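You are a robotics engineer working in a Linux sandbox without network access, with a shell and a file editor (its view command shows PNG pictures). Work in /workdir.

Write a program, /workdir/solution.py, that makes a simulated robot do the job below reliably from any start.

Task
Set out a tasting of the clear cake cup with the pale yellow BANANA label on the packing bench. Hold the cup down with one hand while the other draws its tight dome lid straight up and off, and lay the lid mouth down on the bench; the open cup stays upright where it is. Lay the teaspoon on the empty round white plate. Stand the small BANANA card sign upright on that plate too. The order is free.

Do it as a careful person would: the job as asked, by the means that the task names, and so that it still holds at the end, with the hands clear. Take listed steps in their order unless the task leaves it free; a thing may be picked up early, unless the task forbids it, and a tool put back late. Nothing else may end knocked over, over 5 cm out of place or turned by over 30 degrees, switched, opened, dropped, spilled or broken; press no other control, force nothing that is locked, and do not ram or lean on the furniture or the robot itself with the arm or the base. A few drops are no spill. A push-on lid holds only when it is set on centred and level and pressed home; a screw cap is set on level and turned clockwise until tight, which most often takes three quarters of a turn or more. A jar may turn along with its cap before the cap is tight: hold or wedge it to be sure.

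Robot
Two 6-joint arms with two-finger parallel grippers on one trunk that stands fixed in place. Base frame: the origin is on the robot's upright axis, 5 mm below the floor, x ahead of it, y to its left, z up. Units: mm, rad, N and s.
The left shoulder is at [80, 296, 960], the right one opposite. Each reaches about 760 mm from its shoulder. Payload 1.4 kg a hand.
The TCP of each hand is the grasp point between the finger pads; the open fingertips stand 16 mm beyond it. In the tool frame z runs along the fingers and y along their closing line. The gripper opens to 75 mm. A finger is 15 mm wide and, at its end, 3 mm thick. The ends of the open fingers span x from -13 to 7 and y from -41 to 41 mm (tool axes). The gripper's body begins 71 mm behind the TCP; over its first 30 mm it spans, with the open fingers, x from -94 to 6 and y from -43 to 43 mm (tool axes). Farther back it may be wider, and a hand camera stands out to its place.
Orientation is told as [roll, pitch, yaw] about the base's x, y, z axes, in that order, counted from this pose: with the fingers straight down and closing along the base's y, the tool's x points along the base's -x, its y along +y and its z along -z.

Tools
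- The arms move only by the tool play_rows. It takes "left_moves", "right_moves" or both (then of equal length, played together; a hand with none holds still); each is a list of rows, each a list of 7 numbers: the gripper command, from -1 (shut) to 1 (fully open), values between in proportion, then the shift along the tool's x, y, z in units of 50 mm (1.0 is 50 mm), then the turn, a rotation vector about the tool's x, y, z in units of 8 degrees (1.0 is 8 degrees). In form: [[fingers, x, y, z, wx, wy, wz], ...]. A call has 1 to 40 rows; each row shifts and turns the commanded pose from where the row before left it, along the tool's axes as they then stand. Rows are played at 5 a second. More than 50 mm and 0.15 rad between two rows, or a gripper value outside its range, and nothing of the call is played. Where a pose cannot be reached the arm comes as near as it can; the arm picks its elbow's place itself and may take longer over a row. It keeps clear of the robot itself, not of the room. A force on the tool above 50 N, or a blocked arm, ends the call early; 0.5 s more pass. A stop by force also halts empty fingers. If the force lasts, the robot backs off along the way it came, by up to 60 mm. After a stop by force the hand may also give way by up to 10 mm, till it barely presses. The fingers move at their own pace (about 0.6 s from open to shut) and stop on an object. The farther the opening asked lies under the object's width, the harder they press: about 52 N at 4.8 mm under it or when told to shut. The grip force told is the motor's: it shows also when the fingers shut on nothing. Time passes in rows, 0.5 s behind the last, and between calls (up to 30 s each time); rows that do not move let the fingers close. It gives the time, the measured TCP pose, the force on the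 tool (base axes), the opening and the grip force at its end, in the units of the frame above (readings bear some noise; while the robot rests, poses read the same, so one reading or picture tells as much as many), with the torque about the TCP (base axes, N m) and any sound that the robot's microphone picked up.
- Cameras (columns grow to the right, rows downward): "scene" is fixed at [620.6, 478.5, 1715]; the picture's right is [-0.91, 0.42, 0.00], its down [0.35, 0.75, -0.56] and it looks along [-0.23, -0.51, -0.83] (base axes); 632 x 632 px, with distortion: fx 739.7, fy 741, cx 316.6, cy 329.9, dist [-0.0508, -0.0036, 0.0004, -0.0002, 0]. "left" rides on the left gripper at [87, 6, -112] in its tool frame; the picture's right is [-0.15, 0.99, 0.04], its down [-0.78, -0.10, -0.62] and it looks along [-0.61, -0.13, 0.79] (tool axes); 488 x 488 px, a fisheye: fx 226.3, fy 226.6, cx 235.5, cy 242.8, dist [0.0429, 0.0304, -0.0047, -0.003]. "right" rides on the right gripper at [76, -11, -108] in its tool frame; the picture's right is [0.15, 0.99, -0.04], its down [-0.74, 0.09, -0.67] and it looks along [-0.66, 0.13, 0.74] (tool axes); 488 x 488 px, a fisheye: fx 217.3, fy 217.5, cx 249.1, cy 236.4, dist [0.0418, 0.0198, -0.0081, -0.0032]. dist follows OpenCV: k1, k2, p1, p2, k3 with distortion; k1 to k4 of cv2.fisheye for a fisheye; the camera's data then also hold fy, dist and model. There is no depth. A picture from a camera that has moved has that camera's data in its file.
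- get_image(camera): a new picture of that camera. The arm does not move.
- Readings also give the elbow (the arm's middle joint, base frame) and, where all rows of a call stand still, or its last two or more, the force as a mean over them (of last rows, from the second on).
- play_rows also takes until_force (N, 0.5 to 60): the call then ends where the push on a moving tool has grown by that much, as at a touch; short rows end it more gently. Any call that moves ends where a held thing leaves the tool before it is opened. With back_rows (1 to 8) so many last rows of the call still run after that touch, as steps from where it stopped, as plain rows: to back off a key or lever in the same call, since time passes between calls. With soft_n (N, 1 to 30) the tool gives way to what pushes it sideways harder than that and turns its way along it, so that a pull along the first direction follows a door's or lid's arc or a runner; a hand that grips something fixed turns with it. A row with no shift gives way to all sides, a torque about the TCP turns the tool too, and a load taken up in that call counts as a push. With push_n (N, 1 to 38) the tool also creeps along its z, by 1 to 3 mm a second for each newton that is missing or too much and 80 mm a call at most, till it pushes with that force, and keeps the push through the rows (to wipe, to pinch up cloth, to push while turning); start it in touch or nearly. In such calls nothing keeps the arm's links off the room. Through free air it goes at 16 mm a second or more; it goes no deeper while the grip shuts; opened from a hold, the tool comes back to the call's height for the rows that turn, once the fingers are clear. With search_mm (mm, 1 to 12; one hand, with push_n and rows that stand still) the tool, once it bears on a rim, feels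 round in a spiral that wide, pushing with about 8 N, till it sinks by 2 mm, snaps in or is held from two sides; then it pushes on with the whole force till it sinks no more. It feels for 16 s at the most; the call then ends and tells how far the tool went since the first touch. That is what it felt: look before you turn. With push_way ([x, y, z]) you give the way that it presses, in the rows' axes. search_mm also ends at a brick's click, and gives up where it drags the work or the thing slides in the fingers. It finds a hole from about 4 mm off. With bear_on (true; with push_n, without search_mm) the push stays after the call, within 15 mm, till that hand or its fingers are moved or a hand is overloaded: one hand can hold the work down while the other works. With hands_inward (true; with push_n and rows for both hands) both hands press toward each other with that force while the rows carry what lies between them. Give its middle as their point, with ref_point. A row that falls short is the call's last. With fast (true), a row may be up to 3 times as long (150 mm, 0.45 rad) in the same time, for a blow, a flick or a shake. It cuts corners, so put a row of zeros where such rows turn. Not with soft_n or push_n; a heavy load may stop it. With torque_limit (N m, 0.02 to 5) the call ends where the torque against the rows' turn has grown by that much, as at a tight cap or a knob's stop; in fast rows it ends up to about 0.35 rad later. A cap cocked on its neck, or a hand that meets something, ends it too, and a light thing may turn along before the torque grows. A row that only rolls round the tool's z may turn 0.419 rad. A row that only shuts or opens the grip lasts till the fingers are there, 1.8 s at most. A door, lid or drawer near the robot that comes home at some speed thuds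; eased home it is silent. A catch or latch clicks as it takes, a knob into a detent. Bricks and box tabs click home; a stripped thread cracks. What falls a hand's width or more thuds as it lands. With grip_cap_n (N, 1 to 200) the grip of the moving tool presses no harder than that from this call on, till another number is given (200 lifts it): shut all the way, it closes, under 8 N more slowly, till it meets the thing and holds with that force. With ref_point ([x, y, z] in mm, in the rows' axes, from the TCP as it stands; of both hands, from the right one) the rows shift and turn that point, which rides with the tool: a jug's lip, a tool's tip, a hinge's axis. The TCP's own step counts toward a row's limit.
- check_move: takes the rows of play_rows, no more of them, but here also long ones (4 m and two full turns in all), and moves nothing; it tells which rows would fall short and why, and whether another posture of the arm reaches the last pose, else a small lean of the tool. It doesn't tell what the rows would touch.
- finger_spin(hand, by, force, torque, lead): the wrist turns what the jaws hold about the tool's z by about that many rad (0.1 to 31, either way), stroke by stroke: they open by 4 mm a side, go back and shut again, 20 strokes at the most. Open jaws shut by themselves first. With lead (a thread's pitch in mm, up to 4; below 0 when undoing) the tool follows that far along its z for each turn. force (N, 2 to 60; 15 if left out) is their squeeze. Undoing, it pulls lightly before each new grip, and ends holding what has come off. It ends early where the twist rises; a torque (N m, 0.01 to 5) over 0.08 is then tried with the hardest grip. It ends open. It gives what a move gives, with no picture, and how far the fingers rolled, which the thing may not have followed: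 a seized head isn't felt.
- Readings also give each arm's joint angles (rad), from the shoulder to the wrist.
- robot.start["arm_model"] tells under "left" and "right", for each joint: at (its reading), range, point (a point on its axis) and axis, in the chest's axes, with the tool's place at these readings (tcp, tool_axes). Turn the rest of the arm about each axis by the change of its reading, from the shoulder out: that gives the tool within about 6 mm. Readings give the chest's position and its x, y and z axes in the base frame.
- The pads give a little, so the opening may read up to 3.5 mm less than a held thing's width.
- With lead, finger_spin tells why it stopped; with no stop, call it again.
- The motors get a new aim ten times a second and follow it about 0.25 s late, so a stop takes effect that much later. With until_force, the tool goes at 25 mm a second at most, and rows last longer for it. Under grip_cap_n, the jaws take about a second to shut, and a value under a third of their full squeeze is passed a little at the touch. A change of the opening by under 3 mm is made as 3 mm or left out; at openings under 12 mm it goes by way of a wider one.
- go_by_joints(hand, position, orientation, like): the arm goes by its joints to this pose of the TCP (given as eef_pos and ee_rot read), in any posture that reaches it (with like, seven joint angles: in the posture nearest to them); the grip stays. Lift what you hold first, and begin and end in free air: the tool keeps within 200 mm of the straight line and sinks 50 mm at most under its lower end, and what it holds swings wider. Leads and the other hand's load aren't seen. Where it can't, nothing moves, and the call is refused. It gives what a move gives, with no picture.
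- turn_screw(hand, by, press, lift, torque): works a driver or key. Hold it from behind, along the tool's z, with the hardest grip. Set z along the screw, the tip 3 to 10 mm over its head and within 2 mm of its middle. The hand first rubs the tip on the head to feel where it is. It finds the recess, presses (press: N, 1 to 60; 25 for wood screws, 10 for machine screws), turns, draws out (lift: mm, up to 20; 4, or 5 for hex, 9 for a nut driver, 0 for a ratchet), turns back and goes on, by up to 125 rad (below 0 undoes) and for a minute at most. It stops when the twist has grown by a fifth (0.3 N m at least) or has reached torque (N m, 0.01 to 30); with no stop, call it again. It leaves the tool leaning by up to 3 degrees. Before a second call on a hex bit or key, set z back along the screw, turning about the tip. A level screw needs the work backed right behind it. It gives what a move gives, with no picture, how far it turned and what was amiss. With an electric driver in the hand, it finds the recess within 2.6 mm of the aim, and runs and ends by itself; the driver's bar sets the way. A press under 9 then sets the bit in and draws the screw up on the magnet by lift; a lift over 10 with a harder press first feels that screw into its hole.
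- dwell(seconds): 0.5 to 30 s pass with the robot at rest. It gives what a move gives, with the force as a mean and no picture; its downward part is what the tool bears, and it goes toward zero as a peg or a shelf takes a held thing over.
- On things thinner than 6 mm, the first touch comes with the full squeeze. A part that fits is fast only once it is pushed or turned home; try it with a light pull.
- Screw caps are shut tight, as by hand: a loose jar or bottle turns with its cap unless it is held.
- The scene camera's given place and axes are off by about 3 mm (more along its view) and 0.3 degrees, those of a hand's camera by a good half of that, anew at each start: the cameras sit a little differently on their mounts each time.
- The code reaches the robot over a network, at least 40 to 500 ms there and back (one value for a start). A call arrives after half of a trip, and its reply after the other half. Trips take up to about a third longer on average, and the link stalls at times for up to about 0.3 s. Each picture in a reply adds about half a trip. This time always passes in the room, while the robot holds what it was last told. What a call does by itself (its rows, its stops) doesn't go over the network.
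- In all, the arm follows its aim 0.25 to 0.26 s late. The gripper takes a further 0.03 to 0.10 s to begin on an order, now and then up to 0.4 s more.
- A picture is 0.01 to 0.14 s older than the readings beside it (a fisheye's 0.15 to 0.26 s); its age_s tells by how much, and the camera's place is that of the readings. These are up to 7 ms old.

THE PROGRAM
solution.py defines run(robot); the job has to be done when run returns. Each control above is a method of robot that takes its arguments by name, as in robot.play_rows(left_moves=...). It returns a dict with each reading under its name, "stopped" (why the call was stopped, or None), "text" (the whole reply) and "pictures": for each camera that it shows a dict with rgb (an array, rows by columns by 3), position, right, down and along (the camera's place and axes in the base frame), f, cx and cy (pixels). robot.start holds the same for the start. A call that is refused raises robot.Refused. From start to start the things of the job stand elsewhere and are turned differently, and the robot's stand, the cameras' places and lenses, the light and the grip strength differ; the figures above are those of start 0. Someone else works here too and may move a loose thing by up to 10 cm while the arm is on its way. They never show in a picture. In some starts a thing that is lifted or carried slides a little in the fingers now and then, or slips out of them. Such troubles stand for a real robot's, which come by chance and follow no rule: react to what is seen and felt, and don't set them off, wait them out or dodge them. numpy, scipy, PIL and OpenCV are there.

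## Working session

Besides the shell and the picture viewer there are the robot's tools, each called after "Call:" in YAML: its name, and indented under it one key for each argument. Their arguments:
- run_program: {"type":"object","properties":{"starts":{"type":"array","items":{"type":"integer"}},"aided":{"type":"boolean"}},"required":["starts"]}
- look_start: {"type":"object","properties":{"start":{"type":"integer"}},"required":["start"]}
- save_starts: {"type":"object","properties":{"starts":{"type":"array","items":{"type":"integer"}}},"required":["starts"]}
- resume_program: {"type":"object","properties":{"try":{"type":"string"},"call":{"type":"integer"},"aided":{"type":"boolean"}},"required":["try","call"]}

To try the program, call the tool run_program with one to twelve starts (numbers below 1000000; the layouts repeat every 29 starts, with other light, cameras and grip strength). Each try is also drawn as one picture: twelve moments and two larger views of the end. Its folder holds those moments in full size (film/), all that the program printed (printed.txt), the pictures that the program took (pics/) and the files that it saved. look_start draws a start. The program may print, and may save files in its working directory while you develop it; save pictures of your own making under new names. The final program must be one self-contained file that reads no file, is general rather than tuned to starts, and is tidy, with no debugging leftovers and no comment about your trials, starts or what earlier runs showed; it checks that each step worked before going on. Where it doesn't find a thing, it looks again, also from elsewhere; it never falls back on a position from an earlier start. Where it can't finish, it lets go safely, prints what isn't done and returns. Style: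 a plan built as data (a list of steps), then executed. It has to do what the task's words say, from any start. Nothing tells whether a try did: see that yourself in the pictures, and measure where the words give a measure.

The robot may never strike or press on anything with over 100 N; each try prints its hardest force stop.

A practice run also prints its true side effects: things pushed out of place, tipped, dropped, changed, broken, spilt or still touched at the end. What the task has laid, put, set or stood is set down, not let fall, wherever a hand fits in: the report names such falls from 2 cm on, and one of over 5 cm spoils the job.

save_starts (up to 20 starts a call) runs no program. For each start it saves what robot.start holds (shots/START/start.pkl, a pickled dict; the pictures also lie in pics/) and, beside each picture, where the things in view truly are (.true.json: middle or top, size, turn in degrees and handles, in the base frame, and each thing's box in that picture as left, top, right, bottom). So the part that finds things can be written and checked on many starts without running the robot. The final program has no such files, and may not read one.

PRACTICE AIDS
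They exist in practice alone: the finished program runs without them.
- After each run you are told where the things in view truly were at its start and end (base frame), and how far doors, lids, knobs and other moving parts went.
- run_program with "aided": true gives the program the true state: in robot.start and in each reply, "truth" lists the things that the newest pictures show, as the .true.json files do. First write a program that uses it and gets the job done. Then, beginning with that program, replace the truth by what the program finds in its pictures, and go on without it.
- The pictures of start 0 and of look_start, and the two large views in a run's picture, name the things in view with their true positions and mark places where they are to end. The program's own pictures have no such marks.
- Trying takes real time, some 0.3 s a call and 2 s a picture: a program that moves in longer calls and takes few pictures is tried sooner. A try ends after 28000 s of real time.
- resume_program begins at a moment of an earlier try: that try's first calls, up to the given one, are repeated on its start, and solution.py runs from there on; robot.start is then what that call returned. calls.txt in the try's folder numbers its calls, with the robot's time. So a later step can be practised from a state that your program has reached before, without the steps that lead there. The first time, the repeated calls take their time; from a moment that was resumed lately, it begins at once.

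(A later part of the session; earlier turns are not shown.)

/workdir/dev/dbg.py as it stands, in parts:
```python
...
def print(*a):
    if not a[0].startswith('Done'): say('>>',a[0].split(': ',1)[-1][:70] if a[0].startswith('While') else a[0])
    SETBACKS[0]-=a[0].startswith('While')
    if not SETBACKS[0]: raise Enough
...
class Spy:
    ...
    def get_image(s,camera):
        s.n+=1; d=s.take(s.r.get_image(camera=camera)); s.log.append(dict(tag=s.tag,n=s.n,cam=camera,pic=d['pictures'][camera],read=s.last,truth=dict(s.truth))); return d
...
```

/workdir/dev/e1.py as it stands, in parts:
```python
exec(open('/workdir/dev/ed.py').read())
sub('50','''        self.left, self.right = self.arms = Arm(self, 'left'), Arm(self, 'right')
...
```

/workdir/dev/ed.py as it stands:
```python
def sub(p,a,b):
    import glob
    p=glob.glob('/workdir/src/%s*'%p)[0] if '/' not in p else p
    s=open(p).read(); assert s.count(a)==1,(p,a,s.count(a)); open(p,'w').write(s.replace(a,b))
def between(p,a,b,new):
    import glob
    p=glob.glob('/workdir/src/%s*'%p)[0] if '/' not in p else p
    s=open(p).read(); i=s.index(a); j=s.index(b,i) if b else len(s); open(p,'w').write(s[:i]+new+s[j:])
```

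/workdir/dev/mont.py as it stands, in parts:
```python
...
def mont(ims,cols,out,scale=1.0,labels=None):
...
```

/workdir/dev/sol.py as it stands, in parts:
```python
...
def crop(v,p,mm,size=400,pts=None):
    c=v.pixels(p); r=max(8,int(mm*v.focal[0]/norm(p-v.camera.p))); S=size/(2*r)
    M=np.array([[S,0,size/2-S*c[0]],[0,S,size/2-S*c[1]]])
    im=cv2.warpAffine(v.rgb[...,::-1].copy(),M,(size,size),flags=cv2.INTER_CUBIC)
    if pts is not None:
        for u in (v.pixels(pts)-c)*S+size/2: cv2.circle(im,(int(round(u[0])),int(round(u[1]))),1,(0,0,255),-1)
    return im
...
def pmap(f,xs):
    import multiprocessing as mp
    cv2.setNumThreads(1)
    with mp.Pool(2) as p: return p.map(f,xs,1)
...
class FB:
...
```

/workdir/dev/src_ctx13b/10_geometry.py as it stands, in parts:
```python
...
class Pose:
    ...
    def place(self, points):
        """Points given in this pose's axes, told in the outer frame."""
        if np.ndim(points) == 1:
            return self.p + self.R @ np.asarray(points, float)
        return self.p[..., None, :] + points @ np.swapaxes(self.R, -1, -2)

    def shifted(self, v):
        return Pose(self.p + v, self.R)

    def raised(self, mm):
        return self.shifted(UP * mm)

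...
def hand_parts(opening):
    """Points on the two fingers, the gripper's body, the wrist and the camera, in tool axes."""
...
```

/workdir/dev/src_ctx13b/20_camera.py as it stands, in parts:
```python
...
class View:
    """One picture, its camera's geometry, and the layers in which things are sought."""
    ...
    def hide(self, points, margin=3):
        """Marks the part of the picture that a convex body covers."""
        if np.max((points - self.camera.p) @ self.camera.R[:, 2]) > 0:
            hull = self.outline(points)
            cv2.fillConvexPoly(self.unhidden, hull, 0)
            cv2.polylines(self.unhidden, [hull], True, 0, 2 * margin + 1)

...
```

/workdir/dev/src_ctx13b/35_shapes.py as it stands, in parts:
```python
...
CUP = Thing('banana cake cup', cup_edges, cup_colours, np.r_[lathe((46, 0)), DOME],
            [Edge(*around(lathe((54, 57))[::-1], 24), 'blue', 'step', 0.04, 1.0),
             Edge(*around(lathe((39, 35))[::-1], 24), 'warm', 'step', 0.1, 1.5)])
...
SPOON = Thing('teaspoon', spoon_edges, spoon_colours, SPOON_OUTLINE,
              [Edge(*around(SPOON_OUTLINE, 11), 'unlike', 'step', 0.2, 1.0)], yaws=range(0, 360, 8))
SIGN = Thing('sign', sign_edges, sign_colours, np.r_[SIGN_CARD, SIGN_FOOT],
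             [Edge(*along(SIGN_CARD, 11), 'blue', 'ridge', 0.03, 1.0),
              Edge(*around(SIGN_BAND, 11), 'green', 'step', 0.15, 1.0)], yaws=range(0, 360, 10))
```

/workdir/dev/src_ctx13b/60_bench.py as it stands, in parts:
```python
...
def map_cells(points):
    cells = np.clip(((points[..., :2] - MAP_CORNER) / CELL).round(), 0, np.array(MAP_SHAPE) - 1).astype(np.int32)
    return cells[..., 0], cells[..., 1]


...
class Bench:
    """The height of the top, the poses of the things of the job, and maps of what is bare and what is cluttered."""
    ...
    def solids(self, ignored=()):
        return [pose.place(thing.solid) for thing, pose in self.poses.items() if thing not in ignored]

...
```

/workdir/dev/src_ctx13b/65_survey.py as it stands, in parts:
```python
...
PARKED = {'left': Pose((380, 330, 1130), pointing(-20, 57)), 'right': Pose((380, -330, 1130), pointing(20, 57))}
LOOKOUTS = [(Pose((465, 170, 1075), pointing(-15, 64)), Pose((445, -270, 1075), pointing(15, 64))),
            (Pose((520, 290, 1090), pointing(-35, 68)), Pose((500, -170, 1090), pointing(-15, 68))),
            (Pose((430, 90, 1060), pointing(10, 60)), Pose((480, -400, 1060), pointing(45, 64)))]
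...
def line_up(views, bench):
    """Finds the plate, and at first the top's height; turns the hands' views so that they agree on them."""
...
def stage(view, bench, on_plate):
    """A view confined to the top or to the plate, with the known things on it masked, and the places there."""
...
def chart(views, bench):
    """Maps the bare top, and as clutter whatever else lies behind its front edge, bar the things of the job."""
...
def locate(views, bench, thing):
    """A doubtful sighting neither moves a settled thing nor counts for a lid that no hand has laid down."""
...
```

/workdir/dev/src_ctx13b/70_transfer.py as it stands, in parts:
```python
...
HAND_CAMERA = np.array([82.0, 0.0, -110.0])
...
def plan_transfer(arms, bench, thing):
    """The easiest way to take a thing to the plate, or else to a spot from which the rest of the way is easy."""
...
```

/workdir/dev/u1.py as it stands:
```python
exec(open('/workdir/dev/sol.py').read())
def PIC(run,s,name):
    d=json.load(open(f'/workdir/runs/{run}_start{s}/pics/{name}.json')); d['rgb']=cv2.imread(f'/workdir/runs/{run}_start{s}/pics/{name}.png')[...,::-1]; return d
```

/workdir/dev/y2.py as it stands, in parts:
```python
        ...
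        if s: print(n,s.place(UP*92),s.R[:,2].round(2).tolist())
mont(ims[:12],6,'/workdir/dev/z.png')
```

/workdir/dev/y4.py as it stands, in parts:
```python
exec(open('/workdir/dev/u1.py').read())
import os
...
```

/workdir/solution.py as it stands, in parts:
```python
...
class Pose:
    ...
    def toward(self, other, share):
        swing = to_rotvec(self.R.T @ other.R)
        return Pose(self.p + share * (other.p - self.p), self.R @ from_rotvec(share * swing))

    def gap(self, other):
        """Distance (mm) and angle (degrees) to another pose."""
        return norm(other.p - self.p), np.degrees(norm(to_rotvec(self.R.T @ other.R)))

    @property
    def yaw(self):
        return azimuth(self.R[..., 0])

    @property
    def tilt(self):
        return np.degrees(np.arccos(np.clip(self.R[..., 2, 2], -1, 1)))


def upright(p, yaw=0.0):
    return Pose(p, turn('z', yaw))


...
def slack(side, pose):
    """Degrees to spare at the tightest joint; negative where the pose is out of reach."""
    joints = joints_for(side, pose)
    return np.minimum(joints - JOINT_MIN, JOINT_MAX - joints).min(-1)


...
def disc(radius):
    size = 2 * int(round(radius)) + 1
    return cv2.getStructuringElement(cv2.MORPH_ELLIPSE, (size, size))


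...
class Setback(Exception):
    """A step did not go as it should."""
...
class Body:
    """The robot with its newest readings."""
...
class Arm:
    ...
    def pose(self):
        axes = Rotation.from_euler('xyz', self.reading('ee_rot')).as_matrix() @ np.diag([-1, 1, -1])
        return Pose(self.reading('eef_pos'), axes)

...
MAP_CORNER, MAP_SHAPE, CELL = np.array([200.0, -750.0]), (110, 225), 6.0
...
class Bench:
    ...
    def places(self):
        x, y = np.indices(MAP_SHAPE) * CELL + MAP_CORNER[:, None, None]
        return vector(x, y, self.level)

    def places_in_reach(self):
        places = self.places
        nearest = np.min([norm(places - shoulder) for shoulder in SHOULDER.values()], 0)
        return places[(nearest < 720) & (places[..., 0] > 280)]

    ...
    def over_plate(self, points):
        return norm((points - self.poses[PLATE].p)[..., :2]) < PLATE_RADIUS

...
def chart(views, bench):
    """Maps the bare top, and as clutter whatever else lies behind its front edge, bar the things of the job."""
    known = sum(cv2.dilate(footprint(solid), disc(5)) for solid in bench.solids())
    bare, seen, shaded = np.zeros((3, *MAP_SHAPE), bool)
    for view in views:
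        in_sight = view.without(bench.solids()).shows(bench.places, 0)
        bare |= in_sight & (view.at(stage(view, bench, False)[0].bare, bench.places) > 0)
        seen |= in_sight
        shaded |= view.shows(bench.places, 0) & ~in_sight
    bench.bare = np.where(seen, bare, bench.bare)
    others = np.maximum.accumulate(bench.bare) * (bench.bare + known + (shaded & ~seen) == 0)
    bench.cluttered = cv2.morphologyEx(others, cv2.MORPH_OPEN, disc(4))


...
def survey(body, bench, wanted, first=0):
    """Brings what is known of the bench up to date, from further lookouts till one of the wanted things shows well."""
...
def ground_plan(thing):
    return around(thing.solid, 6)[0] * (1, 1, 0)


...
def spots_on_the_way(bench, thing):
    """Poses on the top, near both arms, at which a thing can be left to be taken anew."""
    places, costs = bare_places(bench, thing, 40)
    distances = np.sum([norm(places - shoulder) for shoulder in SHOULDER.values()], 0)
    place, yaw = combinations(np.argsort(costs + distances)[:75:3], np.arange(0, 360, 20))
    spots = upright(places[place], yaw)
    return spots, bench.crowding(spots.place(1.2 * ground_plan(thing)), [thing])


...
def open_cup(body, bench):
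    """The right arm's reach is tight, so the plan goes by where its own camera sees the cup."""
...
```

Call:
run_program:
  starts: [270,271,272,273,274,275,276,277,278,279]

```text
start 270: the program ran to its end; ended at 310 s after 198 calls; force stops 0; side effects: none; picture: runs/103_start270/film.png
truly, at the start (base frame, mm): banana cake cup middle [628.0, 318.0, 927.0], turned -91.0 degrees; teaspoon middle [597.0, 178.0, 906.0], turned 19.0 degrees; side plate middle [547.0, -65.0, 909.0], turned 74.0 degrees; banana sign middle [514.0, -249.0, 924.0], turned -85.0 degrees; small banana cake middle [628.0, 318.0, 933.0], turned -63.0 degrees; banana dome lid middle [628.0, 318.0, 974.0], turned -91.0 degrees; right bench cupboard door middle [502.0, -308.0, 509.0], turned to 0.0 degrees (shut 0.0, open 108.0); left bench cupboard door middle [503.0, 259.0, 509.0], turned to 0.0 degrees (shut 0.0, open 108.0); carrot cake cup middle [772.0, -457.0, 927.0], turned -33.0 degrees; small carrot cake middle [772.0, -457.0, 933.0], turned -106.0 degrees; glass of glaze middle [773.0, 142.0, 942.0], turned 88.0 degrees; carrot dome lid middle [772.0, -457.0, 974.0], turned -33.0 degrees; spare silk sunflower middle [821.0, -211.0, 950.0], turned 90.0 degrees; bud pot middle [818.0, -211.0, 925.0], turned 90.0 degrees
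truly, at the end (base frame, mm): banana cake cup middle [627.0, 315.0, 927.0], turned -108.0 degrees; teaspoon middle [555.0, -30.0, 915.0], turned -20.0 degrees; side plate middle [548.0, -64.0, 909.0], turned 74.0 degrees; banana sign middle [543.0, -85.0, 930.0], turned 161.0 degrees; small banana cake middle [626.0, 314.0, 933.0], turned -81.0 degrees; banana dome lid middle [607.0, 151.0, 918.0], turned -87.0 degrees; carrot dome lid middle [772.0, -457.0, 974.0], turned -33.0 degrees
truly, parts that move: right bench cupboard door turns from 0 (shut) to 108 (open) degrees: 0 at the start, 0 to 0 on the way, 0 at the end; left bench cupboard door turns from 0 (shut) to 108 (open) degrees: 0 at the start, 0 to 0 on the way, 0 at the end; microwave power dial turns from 0 (shut) to 180 (open) degrees: 180 at the start, 180 to 180 on the way, 180 at the end; microwave timer dial turns from 0 (shut) to 300 (open) degrees: 0 at the start, 0 to 0 on the way, 0 at the end; microwave door turns from 0 (shut) to 100 (open) degrees: 0 at the start, 0 to 0 on the way, 0 at the end
Done: lay the teaspoon on the plate.
Done: draw the lid off the banana cake cup.
Done: lay the lid mouth down on the bench.
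Done: stand the sign on the plate.

start 271: the program ran to its end; ended at 457 s after 323 calls; force stops 0; side effects: none; picture: runs/103_start271/film.png
truly, at the start (base frame, mm): banana cake cup middle [530.0, 148.0, 929.0], turned -81.0 degrees; teaspoon middle [442.0, 79.0, 908.0], turned 84.0 degrees; side plate middle [515.0, -150.0, 911.0], turned -45.0 degrees; banana sign middle [538.0, -318.0, 926.0], turned -108.0 degrees; small banana cake middle [530.0, 148.0, 935.0], turned -53.0 degrees; banana dome lid middle [530.0, 148.0, 976.0], turned -81.0 degrees; cream jug middle [700.0, -248.0, 951.0], turned 178.0 degrees; right bench cupboard door middle [433.0, -496.0, 511.0], turned to 0.0 degrees (shut 0.0, open 108.0)
truly, at the end (base frame, mm): banana cake cup middle [547.0, 118.0, 929.0], turned -85.0 degrees; teaspoon middle [503.0, -111.0, 917.0], turned 7.0 degrees; side plate middle [515.0, -150.0, 911.0], turned -45.0 degrees; banana sign middle [525.0, -159.0, 932.0], turned -178.0 degrees; banana dome lid middle [507.0, 140.0, 953.0], turned -105.0 degrees; small banana cake middle [547.0, 119.0, 935.0], turned -56.0 degrees; cream jug middle [700.0, -248.0, 951.0], turned 178.0 degrees; spare silk sunflower middle [749.0, -389.0, 952.0], turned 92.0 degrees; bud pot middle [746.0, -389.0, 927.0], turned 92.0 degrees; carrot dome lid middle [681.0, -618.0, 976.0], turned -85.0 degrees
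truly, parts that move: right bench cupboard door turns from 0 (shut) to 108 (open) degrees: 0 at the start, 0 to 0 on the way, 0 at the end; microwave door turns from 0 (shut) to 100 (open) degrees: 0 at the start, 0 to 0 on the way, 0 at the end; microwave power dial turns from 0 (shut) to 180 (open) degrees: 180 at the start, 180 to 180 on the way, 180 at the end; microwave timer dial turns from 0 (shut) to 300 (open) degrees: 0 at the start, 0 to 0 on the way, 0 at the end; left bench cupboard door turns from 0 (shut) to 108 (open) degrees: 0 at the start, 0 to 0 on the way, 0 at the end; stand mixer beater turns from 0 (shut) to 180 (open) degrees: 0 at the start, 0 to 0 on the way, 0 at the end
While trying to draw the lid off the banana cake cup: the lid has slipped out of the fingers.
While trying to lay the lid mouth down on the bench: the fingers find no hold on the lid.
While trying to lay the lid mouth down on the bench: the lid is not where it was.
While trying to lay the lid mouth down on the bench: the fingers find no hold on the lid.
Done: lay the teaspoon on the plate.
Done: draw the lid off the banana cake cup.
NOT done: lay the lid mouth down on the bench.
Done: stand the sign on the plate.

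start 272: the program ran to its end; ended at 244 s after 174 calls; force stops 0; side effects: none; picture: runs/103_start272/film.png
truly, at the start (base frame, mm): banana cake cup middle [547.0, 204.0, 930.0], turned -87.0 degrees; teaspoon middle [413.0, 108.0, 909.0], turned 101.0 degrees; side plate middle [475.0, -241.0, 912.0], turned -102.0 degrees; banana sign middle [550.0, -412.0, 926.0], turned -176.0 degrees; small banana cake middle [547.0, 204.0, 936.0], turned -59.0 degrees; banana dome lid middle [547.0, 204.0, 976.0], turned -87.0 degrees; cream jug middle [655.0, -145.0, 952.0], turned -171.0 degrees; right bench cupboard door middle [436.0, -453.0, 512.0], turned to 0.0 degrees (shut 0.0, open 108.0); left bench cupboard door middle [411.0, 113.0, 512.0], turned to 0.0 degrees (shut 0.0, open 108.0); bud pot middle [747.0, -342.0, 928.0], turned 93.0 degrees; spare silk sunflower middle [750.0, -341.0, 952.0], turned 92.0 degrees
truly, at the end (base frame, mm): banana cake cup middle [544.0, 203.0, 930.0], turned -84.0 degrees; teaspoon middle [481.0, -214.0, 915.0], turned -4.0 degrees; side plate middle [475.0, -241.0, 912.0], turned -102.0 degrees; banana sign middle [465.0, -260.0, 932.0], turned 168.0 degrees; small banana cake middle [544.0, 203.0, 936.0], turned -58.0 degrees; banana dome lid middle [481.0, 41.0, 920.0], turned -123.0 degrees; cream jug middle [655.0, -145.0, 952.0], turned -171.0 degrees; spare silk sunflower middle [750.0, -341.0, 952.0], turned 92.0 degrees; bud pot middle [747.0, -342.0, 928.0], turned 93.0 degrees; microwave door middle [804.0, 253.0, 1043.0], turned to 0.0 degrees (shut 0.0, open 100.0)
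truly, parts that move: right bench cupboard door turns from 0 (shut) to 108 (open) degrees: 0 at the start, 0 to 0 on the way, 0 at the end; left bench cupboard door turns from 0 (shut) to 108 (open) degrees: 0 at the start, 0 to 0 on the way, 0 at the end; microwave door turns from 0 (shut) to 100 (open) degrees: 0 at the start, 0 to 0 on the way, 0 at the end; microwave power dial turns from 0 (shut) to 180 (open) degrees: 180 at the start, 180 to 180 on the way, 180 at the end; microwave timer dial turns from 0 (shut) to 300 (open) degrees: 0 at the start, 0 to 0 on the way, 0 at the end; microwave turntable turns from 0 (shut) to 90 (open) degrees: 0 at the start, 0 to 0 on the way, 0 at the end
Done: lay the teaspoon on the plate.
Done: draw the lid off the banana cake cup.
Done: lay the lid mouth down on the bench.
Done: stand the sign on the plate.

start 273: the program ran to its end; ended at 310 s after 199 calls; force stops 0; side effects: none; picture: runs/103_start273/film.png
truly, at the start (base frame, mm): banana cake cup middle [556.0, 232.0, 930.0], turned -80.0 degrees; teaspoon middle [531.0, 78.0, 909.0], turned 152.0 degrees; side plate middle [443.0, -65.0, 912.0], turned 60.0 degrees; banana sign middle [351.0, -303.0, 927.0], turned -129.0 degrees; banana dome lid middle [556.0, 232.0, 977.0], turned -80.0 degrees; small banana cake middle [556.0, 232.0, 937.0], turned -52.0 degrees; carrot dome lid middle [589.0, -586.0, 977.0], turned -129.0 degrees; small carrot cake middle [589.0, -586.0, 937.0], turned 158.0 degrees; carrot cake cup middle [589.0, -586.0, 930.0], turned -129.0 degrees
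truly, at the end (base frame, mm): banana cake cup middle [555.0, 265.0, 930.0], turned -76.0 degrees; teaspoon middle [451.0, -33.0, 917.0], turned 170.0 degrees; side plate middle [443.0, -65.0, 912.0], turned 60.0 degrees; banana sign middle [453.0, -73.0, 934.0], turned 177.0 degrees; small banana cake middle [555.0, 265.0, 937.0], turned -48.0 degrees; spare silk sunflower middle [675.0, -310.0, 953.0], turned 83.0 degrees; bud pot middle [672.0, -311.0, 928.0], turned 83.0 degrees; carrot dome lid middle [589.0, -586.0, 977.0], turned -129.0 degrees; small carrot cake middle [589.0, -586.0, 937.0], turned 158.0 degrees; banana dome lid middle [598.0, 86.0, 921.0], turned -96.0 degrees; carrot cake cup middle [589.0, -586.0, 930.0], turned -129.0 degrees; cream jug middle [667.0, -158.0, 952.0], turned -150.0 degrees
truly, parts that move: microwave power dial turns from 0 (shut) to 180 (open) degrees: 180 at the start, 180 to 180 on the way, 180 at the end; microwave timer dial turns from 0 (shut) to 300 (open) degrees: 0 at the start, 0 to 0 on the way, 0 at the end; microwave door turns from 0 (shut) to 100 (open) degrees: 0 at the start, 0 to 0 on the way, 0 at the end; stand mixer beater turns from 0 (shut) to 180 (open) degrees: 0 at the start, 0 to 0 on the way, 0 at the end; left bench cupboard door turns from 0 (shut) to 108 (open) degrees: 0 at the start, 0 to 0 on the way, 0 at the end; microwave turntable turns from 0 (shut) to 90 (open) degrees: 0 at the start, 0 to 0 on the way, 0 at the end; right bench cupboard door turns from 0 (shut) to 108 (open) degrees: 0 at the start, 0 to 0 on the way, 0 at the end
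While trying to stand the sign on the plate: the sign is not where it was.
Done: lay the teaspoon on the plate.
Done: draw the lid off the banana cake cup.
Done: lay the lid mouth down on the bench.
Done: stand the sign on the plate.

start 274: the program ran to its end; ended at 416 s after 288 calls; force stops 0; side effects: cup banana was moved or tipped; picture: runs/103_start274/film.png
truly, at the start (base frame, mm): banana cake cup middle [560.0, 272.0, 924.0], turned -111.0 degrees; teaspoon middle [461.0, 116.0, 904.0], turned 17.0 degrees; side plate middle [473.0, -97.0, 906.0], turned -9.0 degrees; banana sign middle [446.0, -258.0, 922.0], turned 129.0 degrees; banana dome lid middle [560.0, 272.0, 971.0], turned -111.0 degrees; small banana cake middle [560.0, 272.0, 931.0], turned -83.0 degrees; carrot dome lid middle [600.0, -546.0, 971.0], turned -57.0 degrees; small carrot cake middle [600.0, -546.0, 931.0], turned -130.0 degrees; carrot cake cup middle [600.0, -546.0, 924.0], turned -57.0 degrees
truly, at the end (base frame, mm): banana cake cup middle [516.0, 295.0, 924.0], turned -107.0 degrees; teaspoon middle [479.0, -65.0, 911.0], turned -13.0 degrees; side plate middle [473.0, -97.0, 906.0], turned -9.0 degrees; banana sign middle [450.0, -103.0, 928.0], turned 159.0 degrees; small banana cake middle [516.0, 295.0, 931.0], turned -73.0 degrees; banana dome lid middle [468.0, 132.0, 915.0], turned -159.0 degrees; spare silk sunflower middle [679.0, -298.0, 947.0], turned 84.0 degrees; carrot dome lid middle [600.0, -546.0, 971.0], turned -57.0 degrees; bud pot middle [677.0, -298.0, 922.0], turned 84.0 degrees; small carrot cake middle [600.0, -546.0, 931.0], turned -130.0 degrees; carrot cake cup middle [600.0, -546.0, 924.0], turned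 -57.0 degrees; cream jug middle [679.0, -136.0, 946.0], turned -162.0 degrees
truly, parts that move: microwave power dial turns from 0 (shut) to 180 (open) degrees: 180 at the start, 180 to 180 on the way, 180 at the end; microwave timer dial turns from 0 (shut) to 300 (open) degrees: 0 at the start, 0 to 0 on the way, 0 at the end; microwave door turns from 0 (shut) to 100 (open) degrees: 0 at the start, 0 to 0 on the way, 0 at the end; left bench cupboard door turns from 0 (shut) to 108 (open) degrees: 0 at the start, 0 to 0 on the way, 0 at the end; microwave turntable turns from 0 (shut) to 90 (open) degrees: 0 at the start, 0 to 0 on the way, 0 at the end; right bench cupboard door turns from 0 (shut) to 108 (open) degrees: 0 at the start, 0 to 0 on the way, 0 at the end; stand mixer beater turns from 0 (shut) to 180 (open) degrees: 0 at the start, 0 to 0 on the way, 0 at the end
While trying to draw the lid off the banana cake cup: something is in the way of the right hand.
Done: lay the teaspoon on the plate.
Done: draw the lid off the banana cake cup.
Done: lay the lid mouth down on the bench.
Done: stand the sign on the plate.

start 275: the program ran to its end; ended at 303 s after 204 calls; force stops 0; side effects: none; picture: runs/103_start275/film.png
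truly, at the start (base frame, mm): banana cake cup middle [626.0, 349.0, 931.0], turned -108.0 degrees; teaspoon middle [573.0, 223.0, 910.0], turned -176.0 degrees; side plate middle [591.0, 19.0, 913.0], turned 95.0 degrees; banana sign middle [554.0, -268.0, 928.0], turned -118.0 degrees; right bench cupboard door middle [492.0, -317.0, 513.0], turned to 0.0 degrees (shut 0.0, open 108.0); spare silk sunflower middle [812.0, -222.0, 954.0], turned 89.0 degrees; bud pot middle [809.0, -222.0, 929.0], turned 90.0 degrees; small banana cake middle [626.0, 349.0, 937.0], turned -80.0 degrees; carrot cake cup middle [774.0, -501.0, 931.0], turned -39.0 degrees; banana dome lid middle [626.0, 349.0, 978.0], turned -108.0 degrees; small carrot cake middle [774.0, -501.0, 937.0], turned -112.0 degrees; carrot dome lid middle [774.0, -501.0, 978.0], turned -39.0 degrees
truly, at the end (base frame, mm): banana cake cup middle [603.0, 335.0, 931.0], turned -104.0 degrees; teaspoon middle [607.0, 53.0, 918.0], turned 163.0 degrees; side plate middle [592.0, 19.0, 913.0], turned 95.0 degrees; banana sign middle [604.0, 6.0, 935.0], turned 171.0 degrees; small banana cake middle [602.0, 334.0, 937.0], turned -78.0 degrees; banana dome lid middle [662.0, 199.0, 921.0], turned -54.0 degrees
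truly, parts that move: right bench cupboard door turns from 0 (shut) to 108 (open) degrees: 0 at the start, 0 to 0 on the way, 0 at the end; microwave power dial turns from 0 (shut) to 180 (open) degrees: 180 at the start, 180 to 180 on the way, 180 at the end; microwave timer dial turns from 0 (shut) to 300 (open) degrees: 0 at the start, 0 to 0 on the way, 0 at the end; microwave door turns from 0 (shut) to 100 (open) degrees: 0 at the start, 0 to 0 on the way, 0 at the end; left bench cupboard door turns from 0 (shut) to 108 (open) degrees: 0 at the start, 0 to 0 on the way, 0 at the end; microwave turntable turns from 0 (shut) to 90 (open) degrees: 0 at the start, 0 to 0 on the way, 0 at the end
Done: lay the teaspoon on the plate.
Done: draw the lid off the banana cake cup.
Done: lay the lid mouth down on the bench.
Done: stand the sign on the plate.

start 276: the program ran to its end; ended at 435 s after 281 calls; force stops 0; side effects: none; picture: runs/103_start276/film.png
truly, at the start (base frame, mm): banana cake cup middle [560.0, 266.0, 938.0], turned -67.0 degrees; teaspoon middle [619.0, 184.0, 917.0], turned 7.0 degrees; side plate middle [548.0, -105.0, 920.0], turned 100.0 degrees; banana sign middle [449.0, -288.0, 934.0], turned -49.0 degrees; small banana cake middle [560.0, 266.0, 944.0], turned -39.0 degrees; banana dome lid middle [560.0, 266.0, 985.0], turned -67.0 degrees; left bench cupboard door middle [430.0, 193.0, 520.0], turned to 0.0 degrees (shut 0.0, open 108.0); right bench cupboard door middle [464.0, -373.0, 520.0], turned to 0.0 degrees (shut 0.0, open 108.0)
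truly, at the end (base frame, mm): banana cake cup middle [536.0, 268.0, 938.0], turned -67.0 degrees; teaspoon middle [541.0, -142.0, 925.0], turned -3.0 degrees; side plate middle [548.0, -105.0, 920.0], turned 100.0 degrees; banana sign middle [556.0, -94.0, 940.0], turned -3.0 degrees; small banana cake middle [536.0, 268.0, 944.0], turned -38.0 degrees; banana dome lid middle [589.0, 100.0, 928.0], turned -80.0 degrees; spare silk sunflower middle [777.0, -256.0, 961.0], turned 93.0 degrees; carrot dome lid middle [782.0, -428.0, 985.0], turned -48.0 degrees; microwave door middle [821.0, 339.0, 1051.0], turned to 0.0 degrees (shut 0.0, open 100.0)
truly, parts that move: left bench cupboard door turns from 0 (shut) to 108 (open) degrees: 0 at the start, 0 to 0 on the way, 0 at the end; right bench cupboard door turns from 0 (shut) to 108 (open) degrees: 0 at the start, 0 to 0 on the way, 0 at the end; microwave power dial turns from 0 (shut) to 180 (open) degrees: 180 at the start, 180 to 180 on the way, 180 at the end; microwave timer dial turns from 0 (shut) to 300 (open) degrees: 0 at the start, 0 to 0 on the way, 0 at the end; microwave door turns from 0 (shut) to 100 (open) degrees: 0 at the start, 0 to 0 on the way, 0 at the end; microwave turntable turns from 0 (shut) to 90 (open) degrees: 0 at the start, 0 to 0 on the way, 0 at the end; stand mixer beater turns from 0 (shut) to 180 (open) degrees: 0 at the start, 0 to 0 on the way, 0 at the end
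While trying to lay the teaspoon on the plate: something is in the way of the right hand.
Done: lay the teaspoon on the plate.
Done: draw the lid off the banana cake cup.
Done: lay the lid mouth down on the bench.
Done: stand the sign on the plate.

start 277: the program ran to its end; ended at 402 s after 233 calls; force stops 0; side effects: spoon on the floor; picture: runs/103_start277/film.png
truly, at the start (base frame, mm): banana cake cup middle [644.0, 302.0, 932.0], turned -88.0 degrees; teaspoon middle [549.0, 245.0, 911.0], turned 136.0 degrees; side plate middle [630.0, -79.0, 914.0], turned 0.0 degrees; banana sign middle [619.0, -272.0, 929.0], turned 159.0 degrees; small banana cake middle [644.0, 302.0, 938.0], turned -60.0 degrees; banana dome lid middle [644.0, 302.0, 979.0], turned -88.0 degrees; left bench cupboard door middle [532.0, 239.0, 514.0], turned to 0.0 degrees (shut 0.0, open 108.0); right bench cupboard door middle [566.0, -326.0, 514.0], turned to 0.0 degrees (shut 0.0, open 108.0)
truly, at the end (base frame, mm): banana cake cup middle [644.0, 286.0, 932.0], turned -76.0 degrees; teaspoon middle [421.0, -153.0, 11.0], turned -159.0 degrees; side plate middle [630.0, -79.0, 914.0], turned 0.0 degrees; banana sign middle [634.0, -91.0, 935.0], turned 178.0 degrees; banana dome lid middle [592.0, 456.0, 923.0], turned -60.0 degrees; small banana cake middle [643.0, 285.0, 938.0], turned -55.0 degrees
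truly, parts that move: left bench cupboard door turns from 0 (shut) to 108 (open) degrees: 0 at the start, 0 to 0 on the way, 0 at the end; right bench cupboard door turns from 0 (shut) to 108 (open) degrees: 0 at the start, 0 to 0 on the way, 0 at the end; microwave timer dial turns from 0 (shut) to 300 (open) degrees: 0 at the start, 0 to 0 on the way, 0 at the end; microwave door turns from 0 (shut) to 100 (open) degrees: 0 at the start, 0 to 0 on the way, 0 at the end; microwave power dial turns from 0 (shut) to 180 (open) degrees: 180 at the start, 180 to 180 on the way, 180 at the end
While trying to lay the teaspoon on the plate: no hand can take the teaspoon.
Cannot lay the teaspoon on the plate: it is not to be seen from any lookout.
NOT done: lay the teaspoon on the plate.
Done: draw the lid off the banana cake cup.
Done: lay the lid mouth down on the bench.
Done: stand the sign on the plate.

start 278: the program ran to its end; ended at 346 s after 233 calls; force stops 0; side effects: none; picture: runs/103_start278/film.png
truly, at the start (base frame, mm): banana cake cup middle [495.0, 225.0, 931.0], turned -92.0 degrees; teaspoon middle [493.0, 90.0, 910.0], turned 16.0 degrees; side plate middle [490.0, -83.0, 913.0], turned 6.0 degrees; banana sign middle [516.0, -277.0, 927.0], turned 9.0 degrees; banana dome lid middle [495.0, 225.0, 978.0], turned -92.0 degrees; small banana cake middle [495.0, 225.0, 937.0], turned -64.0 degrees; right bench cupboard door middle [434.0, -402.0, 513.0], turned to 0.0 degrees (shut 0.0, open 108.0); spare silk sunflower middle [740.0, -270.0, 954.0], turned 96.0 degrees; bud pot middle [738.0, -270.0, 929.0], turned 96.0 degrees
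truly, at the end (base frame, mm): banana cake cup middle [519.0, 237.0, 931.0], turned -105.0 degrees; teaspoon middle [490.0, -50.0, 918.0], turned -3.0 degrees; side plate middle [490.0, -83.0, 913.0], turned 6.0 degrees; banana sign middle [485.0, -109.0, 933.0], turned 14.0 degrees; small banana cake middle [518.0, 236.0, 937.0], turned -77.0 degrees; banana dome lid middle [607.0, 402.0, 922.0], turned -48.0 degrees; microwave door middle [755.0, 326.0, 1044.0], turned to 0.0 degrees (shut 0.0, open 100.0); spare silk sunflower middle [740.0, -270.0, 954.0], turned 96.0 degrees; carrot dome lid middle [700.0, -528.0, 978.0], turned -111.0 degrees; bud pot middle [738.0, -270.0, 929.0], turned 96.0 degrees; small carrot cake middle [700.0, -528.0, 937.0], turned 176.0 degrees; carrot cake cup middle [700.0, -528.0, 931.0], turned -111.0 degrees; cream jug middle [700.0, -105.0, 953.0], turned -148.0 degrees; microwave power dial middle [753.0, 95.0, 1098.0], turned to 180.0 degrees (shut 0.0, open 180.0)
truly, parts that move: right bench cupboard door turns from 0 (shut) to 108 (open) degrees: 0 at the start, 0 to 0 on the way, 0 at the end; microwave door turns from 0 (shut) to 100 (open) degrees: 0 at the start, 0 to 0 on the way, 0 at the end; microwave power dial turns from 0 (shut) to 180 (open) degrees: 180 at the start, 180 to 180 on the way, 180 at the end; microwave timer dial turns from 0 (shut) to 300 (open) degrees: 0 at the start, 0 to 0 on the way, 0 at the end; microwave turntable turns from 0 (shut) to 90 (open) degrees: 0 at the start, 0 to 0 on the way, 0 at the end
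While trying to lay the teaspoon on the plate: the teaspoon is not where it was.
While trying to draw the lid off the banana cake cup: the banana cake cup is not where it was.
Done: lay the teaspoon on the plate.
Done: draw the lid off the banana cake cup.
Done: lay the lid mouth down on the bench.
Done: stand the sign on the plate.

start 279: the program ran to its end; ended at 262 s after 180 calls; force stops 0; side effects: none; picture: runs/103_start279/film.png
truly, at the start (base frame, mm): banana cake cup middle [567.0, 274.0, 937.0], turned -103.0 degrees; teaspoon middle [525.0, 103.0, 916.0], turned -50.0 degrees; side plate middle [530.0, -65.0, 919.0], turned 76.0 degrees; banana sign middle [555.0, -336.0, 933.0], turned -175.0 degrees; small banana cake middle [567.0, 274.0, 943.0], turned -75.0 degrees; banana dome lid middle [567.0, 274.0, 984.0], turned -103.0 degrees; right bench cupboard door middle [437.0, -391.0, 519.0], turned to 0.0 degrees (shut 0.0, open 108.0); left bench cupboard door middle [440.0, 176.0, 519.0], turned to 0.0 degrees (shut 0.0, open 108.0); spare silk sunflower middle [757.0, -294.0, 960.0], turned 90.0 degrees; bud pot middle [754.0, -295.0, 935.0], turned 90.0 degrees
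truly, at the end (base frame, mm): banana cake cup middle [543.0, 258.0, 937.0], turned -97.0 degrees; teaspoon middle [534.0, -32.0, 924.0], turned -11.0 degrees; side plate middle [530.0, -65.0, 919.0], turned 76.0 degrees; banana sign middle [528.0, -82.0, 939.0], turned 169.0 degrees; small banana cake middle [543.0, 258.0, 943.0], turned -68.0 degrees; banana dome lid middle [466.0, 124.0, 927.0], turned -137.0 degrees; spare silk sunflower middle [757.0, -294.0, 960.0], turned 90.0 degrees; bud pot middle [754.0, -295.0, 935.0], turned 90.0 degrees
truly, parts that move: right bench cupboard door turns from 0 (shut) to 108 (open) degrees: 0 at the start, 0 to 0 on the way, 0 at the end; left bench cupboard door turns from 0 (shut) to 108 (open) degrees: 0 at the start, 0 to 0 on the way, 0 at the end; microwave power dial turns from 0 (shut) to 180 (open) degrees: 180 at the start, 180 to 180 on the way, 180 at the end; microwave timer dial turns from 0 (shut) to 300 (open) degrees: 0 at the start, 0 to 0 on the way, 0 at the end; microwave door turns from 0 (shut) to 100 (open) degrees: 0 at the start, 0 to 0 on the way, 0 at the end
Done: lay the teaspoon on the plate.
Done: draw the lid off the banana cake cup.
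Done: lay the lid mouth down on the bench.
Done: stand the sign on the plate.
```

```bash
cd /workdir && cat > dev/pl.sh <<'EOF'
#!/bin/bash
# usage: pl.sh run start : picture names with their call numbers
paste -d: <(ls /workdir/runs/$1_start$2/pics | grep png | grep -v ^000 | sed 's/.png//;s/_left/L/;s/_right/R/;s/_scene/S/') <(grep get_image /workdir/runs/$1_start$2/calls.txt | cut -d' ' -f1) | tr '\n' ' '; echo
EOF
cat > dev/cr.py <<'EOF'
# usage: cr.py "run start x,y,z mm names..." ...   -> dev/z.png
exec(open('/workdir/dev/u1.py').read())
ims=[]
for a in sys.argv[1:]:
    run,s,c,mm,*ns=a.split()
    for n in ns:
        n=n.replace('S','_scene').replace('L','_left').replace('R','_right')
        im=crop(View(PIC(run,s,n)),np.array(c.split(','),float),float(mm),280); cv2.putText(im,f'{s} {n}',(4,16),0,.55,(0,0,255),1); ims.append(im)
mont(ims,6,'/workdir/dev/z.png')
EOF
for s in 277 274 271; do echo $s; bash dev/pl.sh 103 $s | cut -c1-330; done
```

```text
277
006S:5 008L:7 012R:10 017L:14 019L:16 058S:48 060L:50 064R:53 069S:57 071L:59 075R:62 080S:66 082L:68 085R:71 091S:75 093L:77 096R:80 102S:84 104L:86 107R:89 112R:93 119L:99 122L:102 139R:117 143L:121 148L:126 160R:137 163R:140 212S:185 214L:187 217R:190 223R:195 234R:206 242R:213 257S:227 259L:229 262R:232 
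274
006S:5 008L:7 012R:10 018L:15 024L:20 038L:32 043L:36 067S:56 069L:58 073R:61 080R:67 085L:71 088L:74 107L:90 114R:96 117R:99 131R:111 145S:123 147L:125 150R:128 155R:132 159L:136 164L:140 182L:157 186R:160 190R:164 204R:177 217L:189 220L:192 269S:237 271L:239 274R:242 281R:249 290R:257 293R:260 316S:282 318L:284 321R:287 
271
006S:5 008L:7 012R:10 017R:14 025R:21 050R:42 052R:44 068S:57 070L:59 074R:62 079R:66 084L:70 086R:72 089R:75 106L:90 112L:95 152S:130 154L:132 157R:135 162S:139 164L:141 167R:144 172R:148 175R:151 191R:166 205R:179 220S:193 222L:195 225R:198 230S:202 232L:204 235R:207 239R:211 243R:214 248S:219 250L:221 253R:224 257S:228 259L:2
```

```bash
cd /workdir && python3 dev/cr.py "103 277 560,250,912 130 006S 017L 019L 058S" "103 277 480,-120,912 260 006S 058S" "103 274 545,280,950 130 067S 088L 107L 114R 131R 145S"; sed -n '16,48p' runs/103_start277/calls.txt | awk '{printf "%s:%s ",$1,$2}'
```

```text
16:51.3 17:54.0 18:54.9 19:55.8 20:56.6 21:57.5 22:58.6 23:59.7 24:60.8 25:61.8 26:62.9 27:64.0 28:65.1 29:66.4 30:68.5 31:73.3 32:74.4 33:75.9 34:76.7 35:77.6 36:78.5 37:79.4 38:80.3 39:81.4 40:82.5 41:83.5 42:84.6 43:85.7 44:87.4 45:89.7 46:92.8 47:93.7 48:93.8 
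```

View /workdir/dev/z.png

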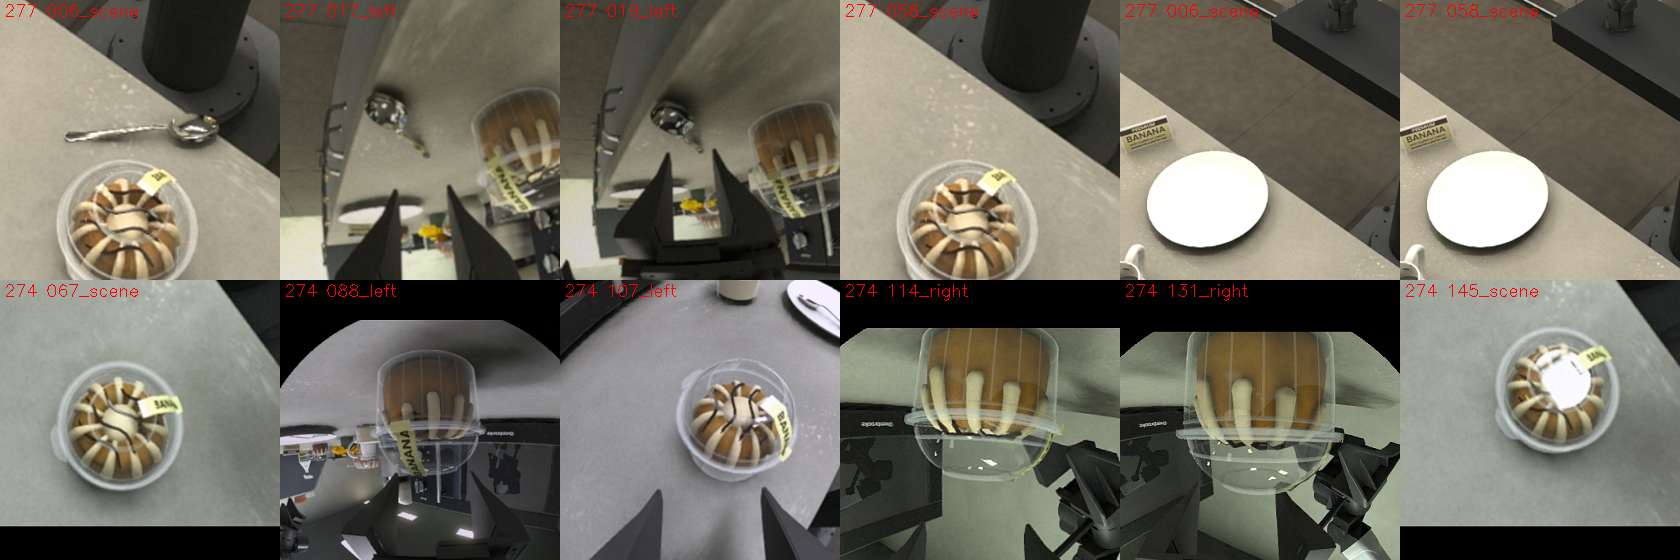

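```bash
cd /workdir && cat >> dev/u1.py <<'EOF'
import os
def SURV(run,s,k=0):
    """the k-th survey's three views, with the hands masked as at the lookouts"""
    ns=sorted(os.path.basename(f)[:-4] for f in glob.glob(f'/workdir/runs/{run}_start{s}/pics/*.png') if not os.path.basename(f).startswith('000'))
    i=[i for i,n in enumerate(ns) if 'scene' in n][k]; vs=[View(PIC(run,s,n)) for n in ns[i:i+3]]
    for v,own in zip(vs,(None,'left','right')):
        for h,look in zip(('left','right'),LOOKOUTS[0]):
            if h==own:
                for part in hand_parts(75)[:3]: v.hide(look.shifted(v.camera.p-look.place(HAND_CAMERA)).place(part),6)
            else:
                for part in hand_parts(75): v.hide(PARKED[h].raised(-8).place(part),8)
    return vs
def FIRST(run,s,k=0):
    views=SURV(run,s,k); b=Bench(); line_up(views,b)
    for th in (CUP,SPOON,SIGN): locate(views,b,th)
    chart(views,b); return b,views
EOF
cat > dev/y5.py <<'EOF'
exec(open('/workdir/dev/u1.py').read())
b,views=FIRST('103',277)
p=plan_transfer(FB.arms,b,SPOON); print(p.cost,p.arm.side,p.spot.p,p.spot.yaw)
ims=[]
for v in views:
    s=stage(v,b,False)[0]; im=v.rgb[...,::-1].copy(); im[s.bare>0,0]=255; ims.append(cv2.resize(im,(400,400)))
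m=np.dstack([b.bare*255,b.bare*0,b.cluttered*255]).astype(np.uint8); m[map_cells(p.spot.place(SPOON.solid))]=(0,255,0)
for sol in b.solids(): m[map_cells(sol)]=255
ims.append(cv2.resize(m[::-1,::-1],(400,400),interpolation=0))
mont(ims,4,'/workdir/dev/z.png')
EOF
python3 dev/y5.py
```

```text
147.94296954512006 left [560.   60.  907.2] -160.00000000000003
```

View /workdir/dev/z.png

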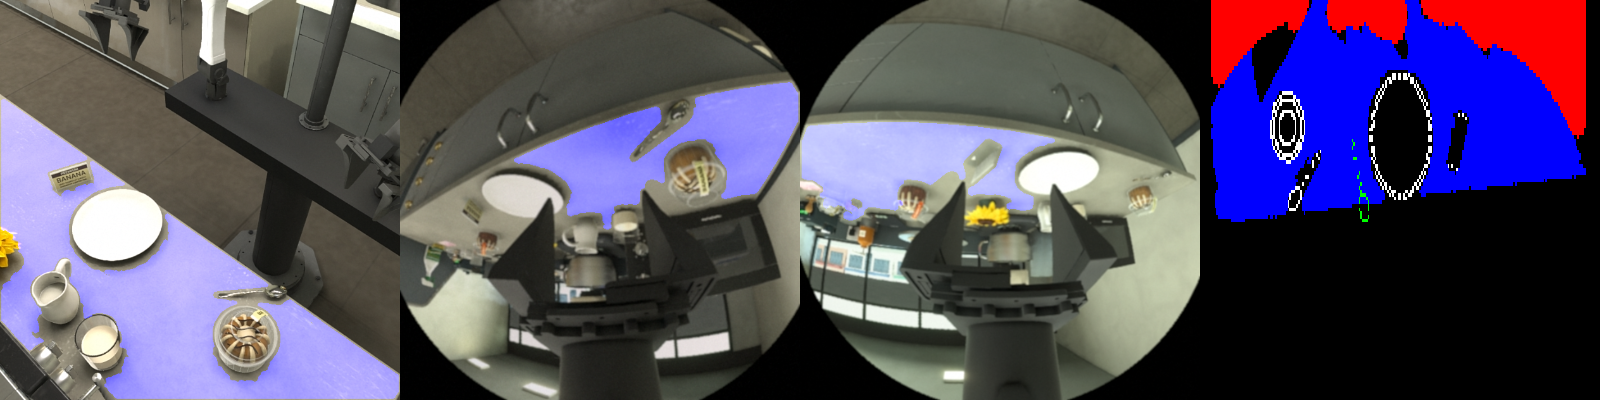

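```bash
cd /workdir && python3 - <<'EOF'
exec(open('/workdir/dev/ed.py').read())
sub('60','''    def places_in_reach(self):''','''    @property
    def top(self):
        """The map of all that lies behind the front edge."""
        return np.maximum.accumulate(self.bare)

    def places_in_reach(self):''')
sub('65','others = np.maximum.accumulate(bench.bare) * (','others = bench.top * (')
sub('70','''    """Poses on the top, near both arms, at which a thing can be left to be taken anew."""''','''    """Poses on the top, near both arms and well behind its edge, at which a thing can be left to be taken anew."""''')
sub('70','''np.argsort(costs + distances)[:75:3], np.arange(0, 360, 20))
    spots = upright(places[place], yaw)
''','''np.argsort(costs + distances)[:105:3], np.arange(0, 360, 20))
    spots, safe = upright(places[place], yaw), cv2.erode(bench.top, disc(24 / CELL))
    spots = spots[safe[map_cells(spots.place(ground_plan(thing)))].all(1)]
''')
EOF
cat > dev/y6.py <<'EOF'
exec(open('/workdir/dev/u1.py').read())
def job(s):
    run={24:'093',25:'095',26:'096',27:'103'}[s//10]
    b,views=FIRST(run,s); out=[]
    for th in (SPOON,SIGN):
        if th not in b.poses: out.append(f'{s} no {th.name}'); continue
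        p=plan_transfer(FB.arms,b,th)
        if not b.over_plate(p.spot.p) or p.cost>150: out.append(f'{s} {th.name} {p.cost:.0f} {p.arm.side} {"plate" if b.over_plate(p.spot.p) else p.spot.p[:2]} {p.spot.yaw:.0f}')
    return out
print(*sum(pmap(job,range(250,280)),[]),sep='\n')
EOF
python3 dev/y6.py
cat > dev/t15.py <<'EOF'
def tell(tag,arm):
    t=arm.body.robot.get_image(camera='scene').get('truth') or []
    print(tag,arm.side[0],arm.pose.p.round().astype(int),(arm.command.p-arm.pose.p).round().astype(int),round(arm.width,1),'sl',int(slack(arm.side,arm.command)),[np.r_[x['centre'],x['yaw'],x['tilt']].round().astype(int).tolist() for x in t if x['name'] in ('banana cake cup',)][0])
for name in ('grip','reach'):
    def wrapit(name=name,f=getattr(Arm,name)):
        def g(self,*a,**k):
            try: return f(self,*a,**k)
            finally: tell(name+(str(a[0].p.round().astype(int)) if name=='reach' else ''),self)
        setattr(Arm,name,g)
    wrapit()
_po=plan_opening
def plan_opening(*a):
    p=_po(*a); print('plan',round(p.cost),p.nudge.p.round(),round(p.nudge.yaw),p.holder.side); return p
def take_hold(*a): raise Setback('stop')
def run(robot):
    body,bench=Body(robot),Bench(); survey(body,bench,{CUP})
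    try: open_cup(body,bench)
    except Setback as e: print(e)
EOF
cat src/[0-9]*.py dev/t15.py > solution.py
```

```text
Still running in the background as job /tmp/bash_jobs.1000/8909dfcac37f (pid 20065).
```

Call:
resume_program:
  try: "103_start274"
  call: 55
  aided: true

```text
start 274: the program ran to its end; ended at 326 s after 154 calls; force stops 0; side effects: none; picture: runs/104_start274/film.png
truly, at the start (base frame, mm): banana cake cup middle [560.0, 272.0, 924.0], turned -111.0 degrees; teaspoon middle [461.0, 116.0, 904.0], turned 17.0 degrees; side plate middle [473.0, -97.0, 906.0], turned -9.0 degrees; banana sign middle [446.0, -258.0, 922.0], turned 129.0 degrees; banana dome lid middle [560.0, 272.0, 971.0], turned -111.0 degrees; small banana cake middle [560.0, 272.0, 931.0], turned -83.0 degrees; carrot dome lid middle [600.0, -546.0, 971.0], turned -57.0 degrees; small carrot cake middle [600.0, -546.0, 931.0], turned -130.0 degrees; carrot cake cup middle [600.0, -546.0, 924.0], turned -57.0 degrees
truly, at the end (base frame, mm): banana cake cup middle [528.0, 254.0, 924.0], turned -103.0 degrees; teaspoon middle [479.0, -65.0, 911.0], turned -13.0 degrees; side plate middle [473.0, -97.0, 906.0], turned -9.0 degrees; banana sign middle [474.0, -112.0, 928.0], turned 161.0 degrees; small banana cake middle [529.0, 254.0, 931.0], turned -71.0 degrees; spare silk sunflower middle [679.0, -298.0, 947.0], turned 84.0 degrees; banana dome lid middle [549.0, 116.0, 915.0], turned -140.0 degrees; carrot dome lid middle [600.0, -546.0, 971.0], turned -57.0 degrees; bud pot middle [677.0, -298.0, 922.0], turned 84.0 degrees; small carrot cake middle [600.0, -546.0, 931.0], turned -130.0 degrees; carrot cake cup middle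 [600.0, -546.0, 924.0], turned -57.0 degrees; cream jug middle [679.0, -136.0, 946.0], turned -162.0 degrees
truly, parts that move: microwave power dial turns from 0 (shut) to 180 (open) degrees: 180 at the start, 180 to 180 on the way, 180 at the end; microwave timer dial turns from 0 (shut) to 300 (open) degrees: 0 at the start, 0 to 0 on the way, 0 at the end; microwave door turns from 0 (shut) to 100 (open) degrees: 0 at the start, 0 to 0 on the way, 0 at the end; left bench cupboard door turns from 0 (shut) to 108 (open) degrees: 0 at the start, 0 to 0 on the way, 0 at the end; stand mixer beater turns from 0 (shut) to 180 (open) degrees: 0 at the start, 0 to 0 on the way, 0 at the end
Done: lay the teaspoon on the plate.
Done: draw the lid off the banana cake cup.
Done: lay the lid mouth down on the bench.
Done: stand the sign on the plate.
```

```bash
cd /workdir; J=/tmp/bash_jobs.1000/8909dfcac37f; for i in $(seq 50); do [ -f $J/rc ] && break; sleep 10; done; cat $J/rc $J/stdout; tail -3 $J/stderr; tail -2 solution.py
```

```text
0
257 teaspoon 161 left plate 160
276 teaspoon 206 left [506.  78.] 20
277 teaspoon inf left plate 0
    try: open_cup(body,bench)
    except Setback as e: print(e)
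```

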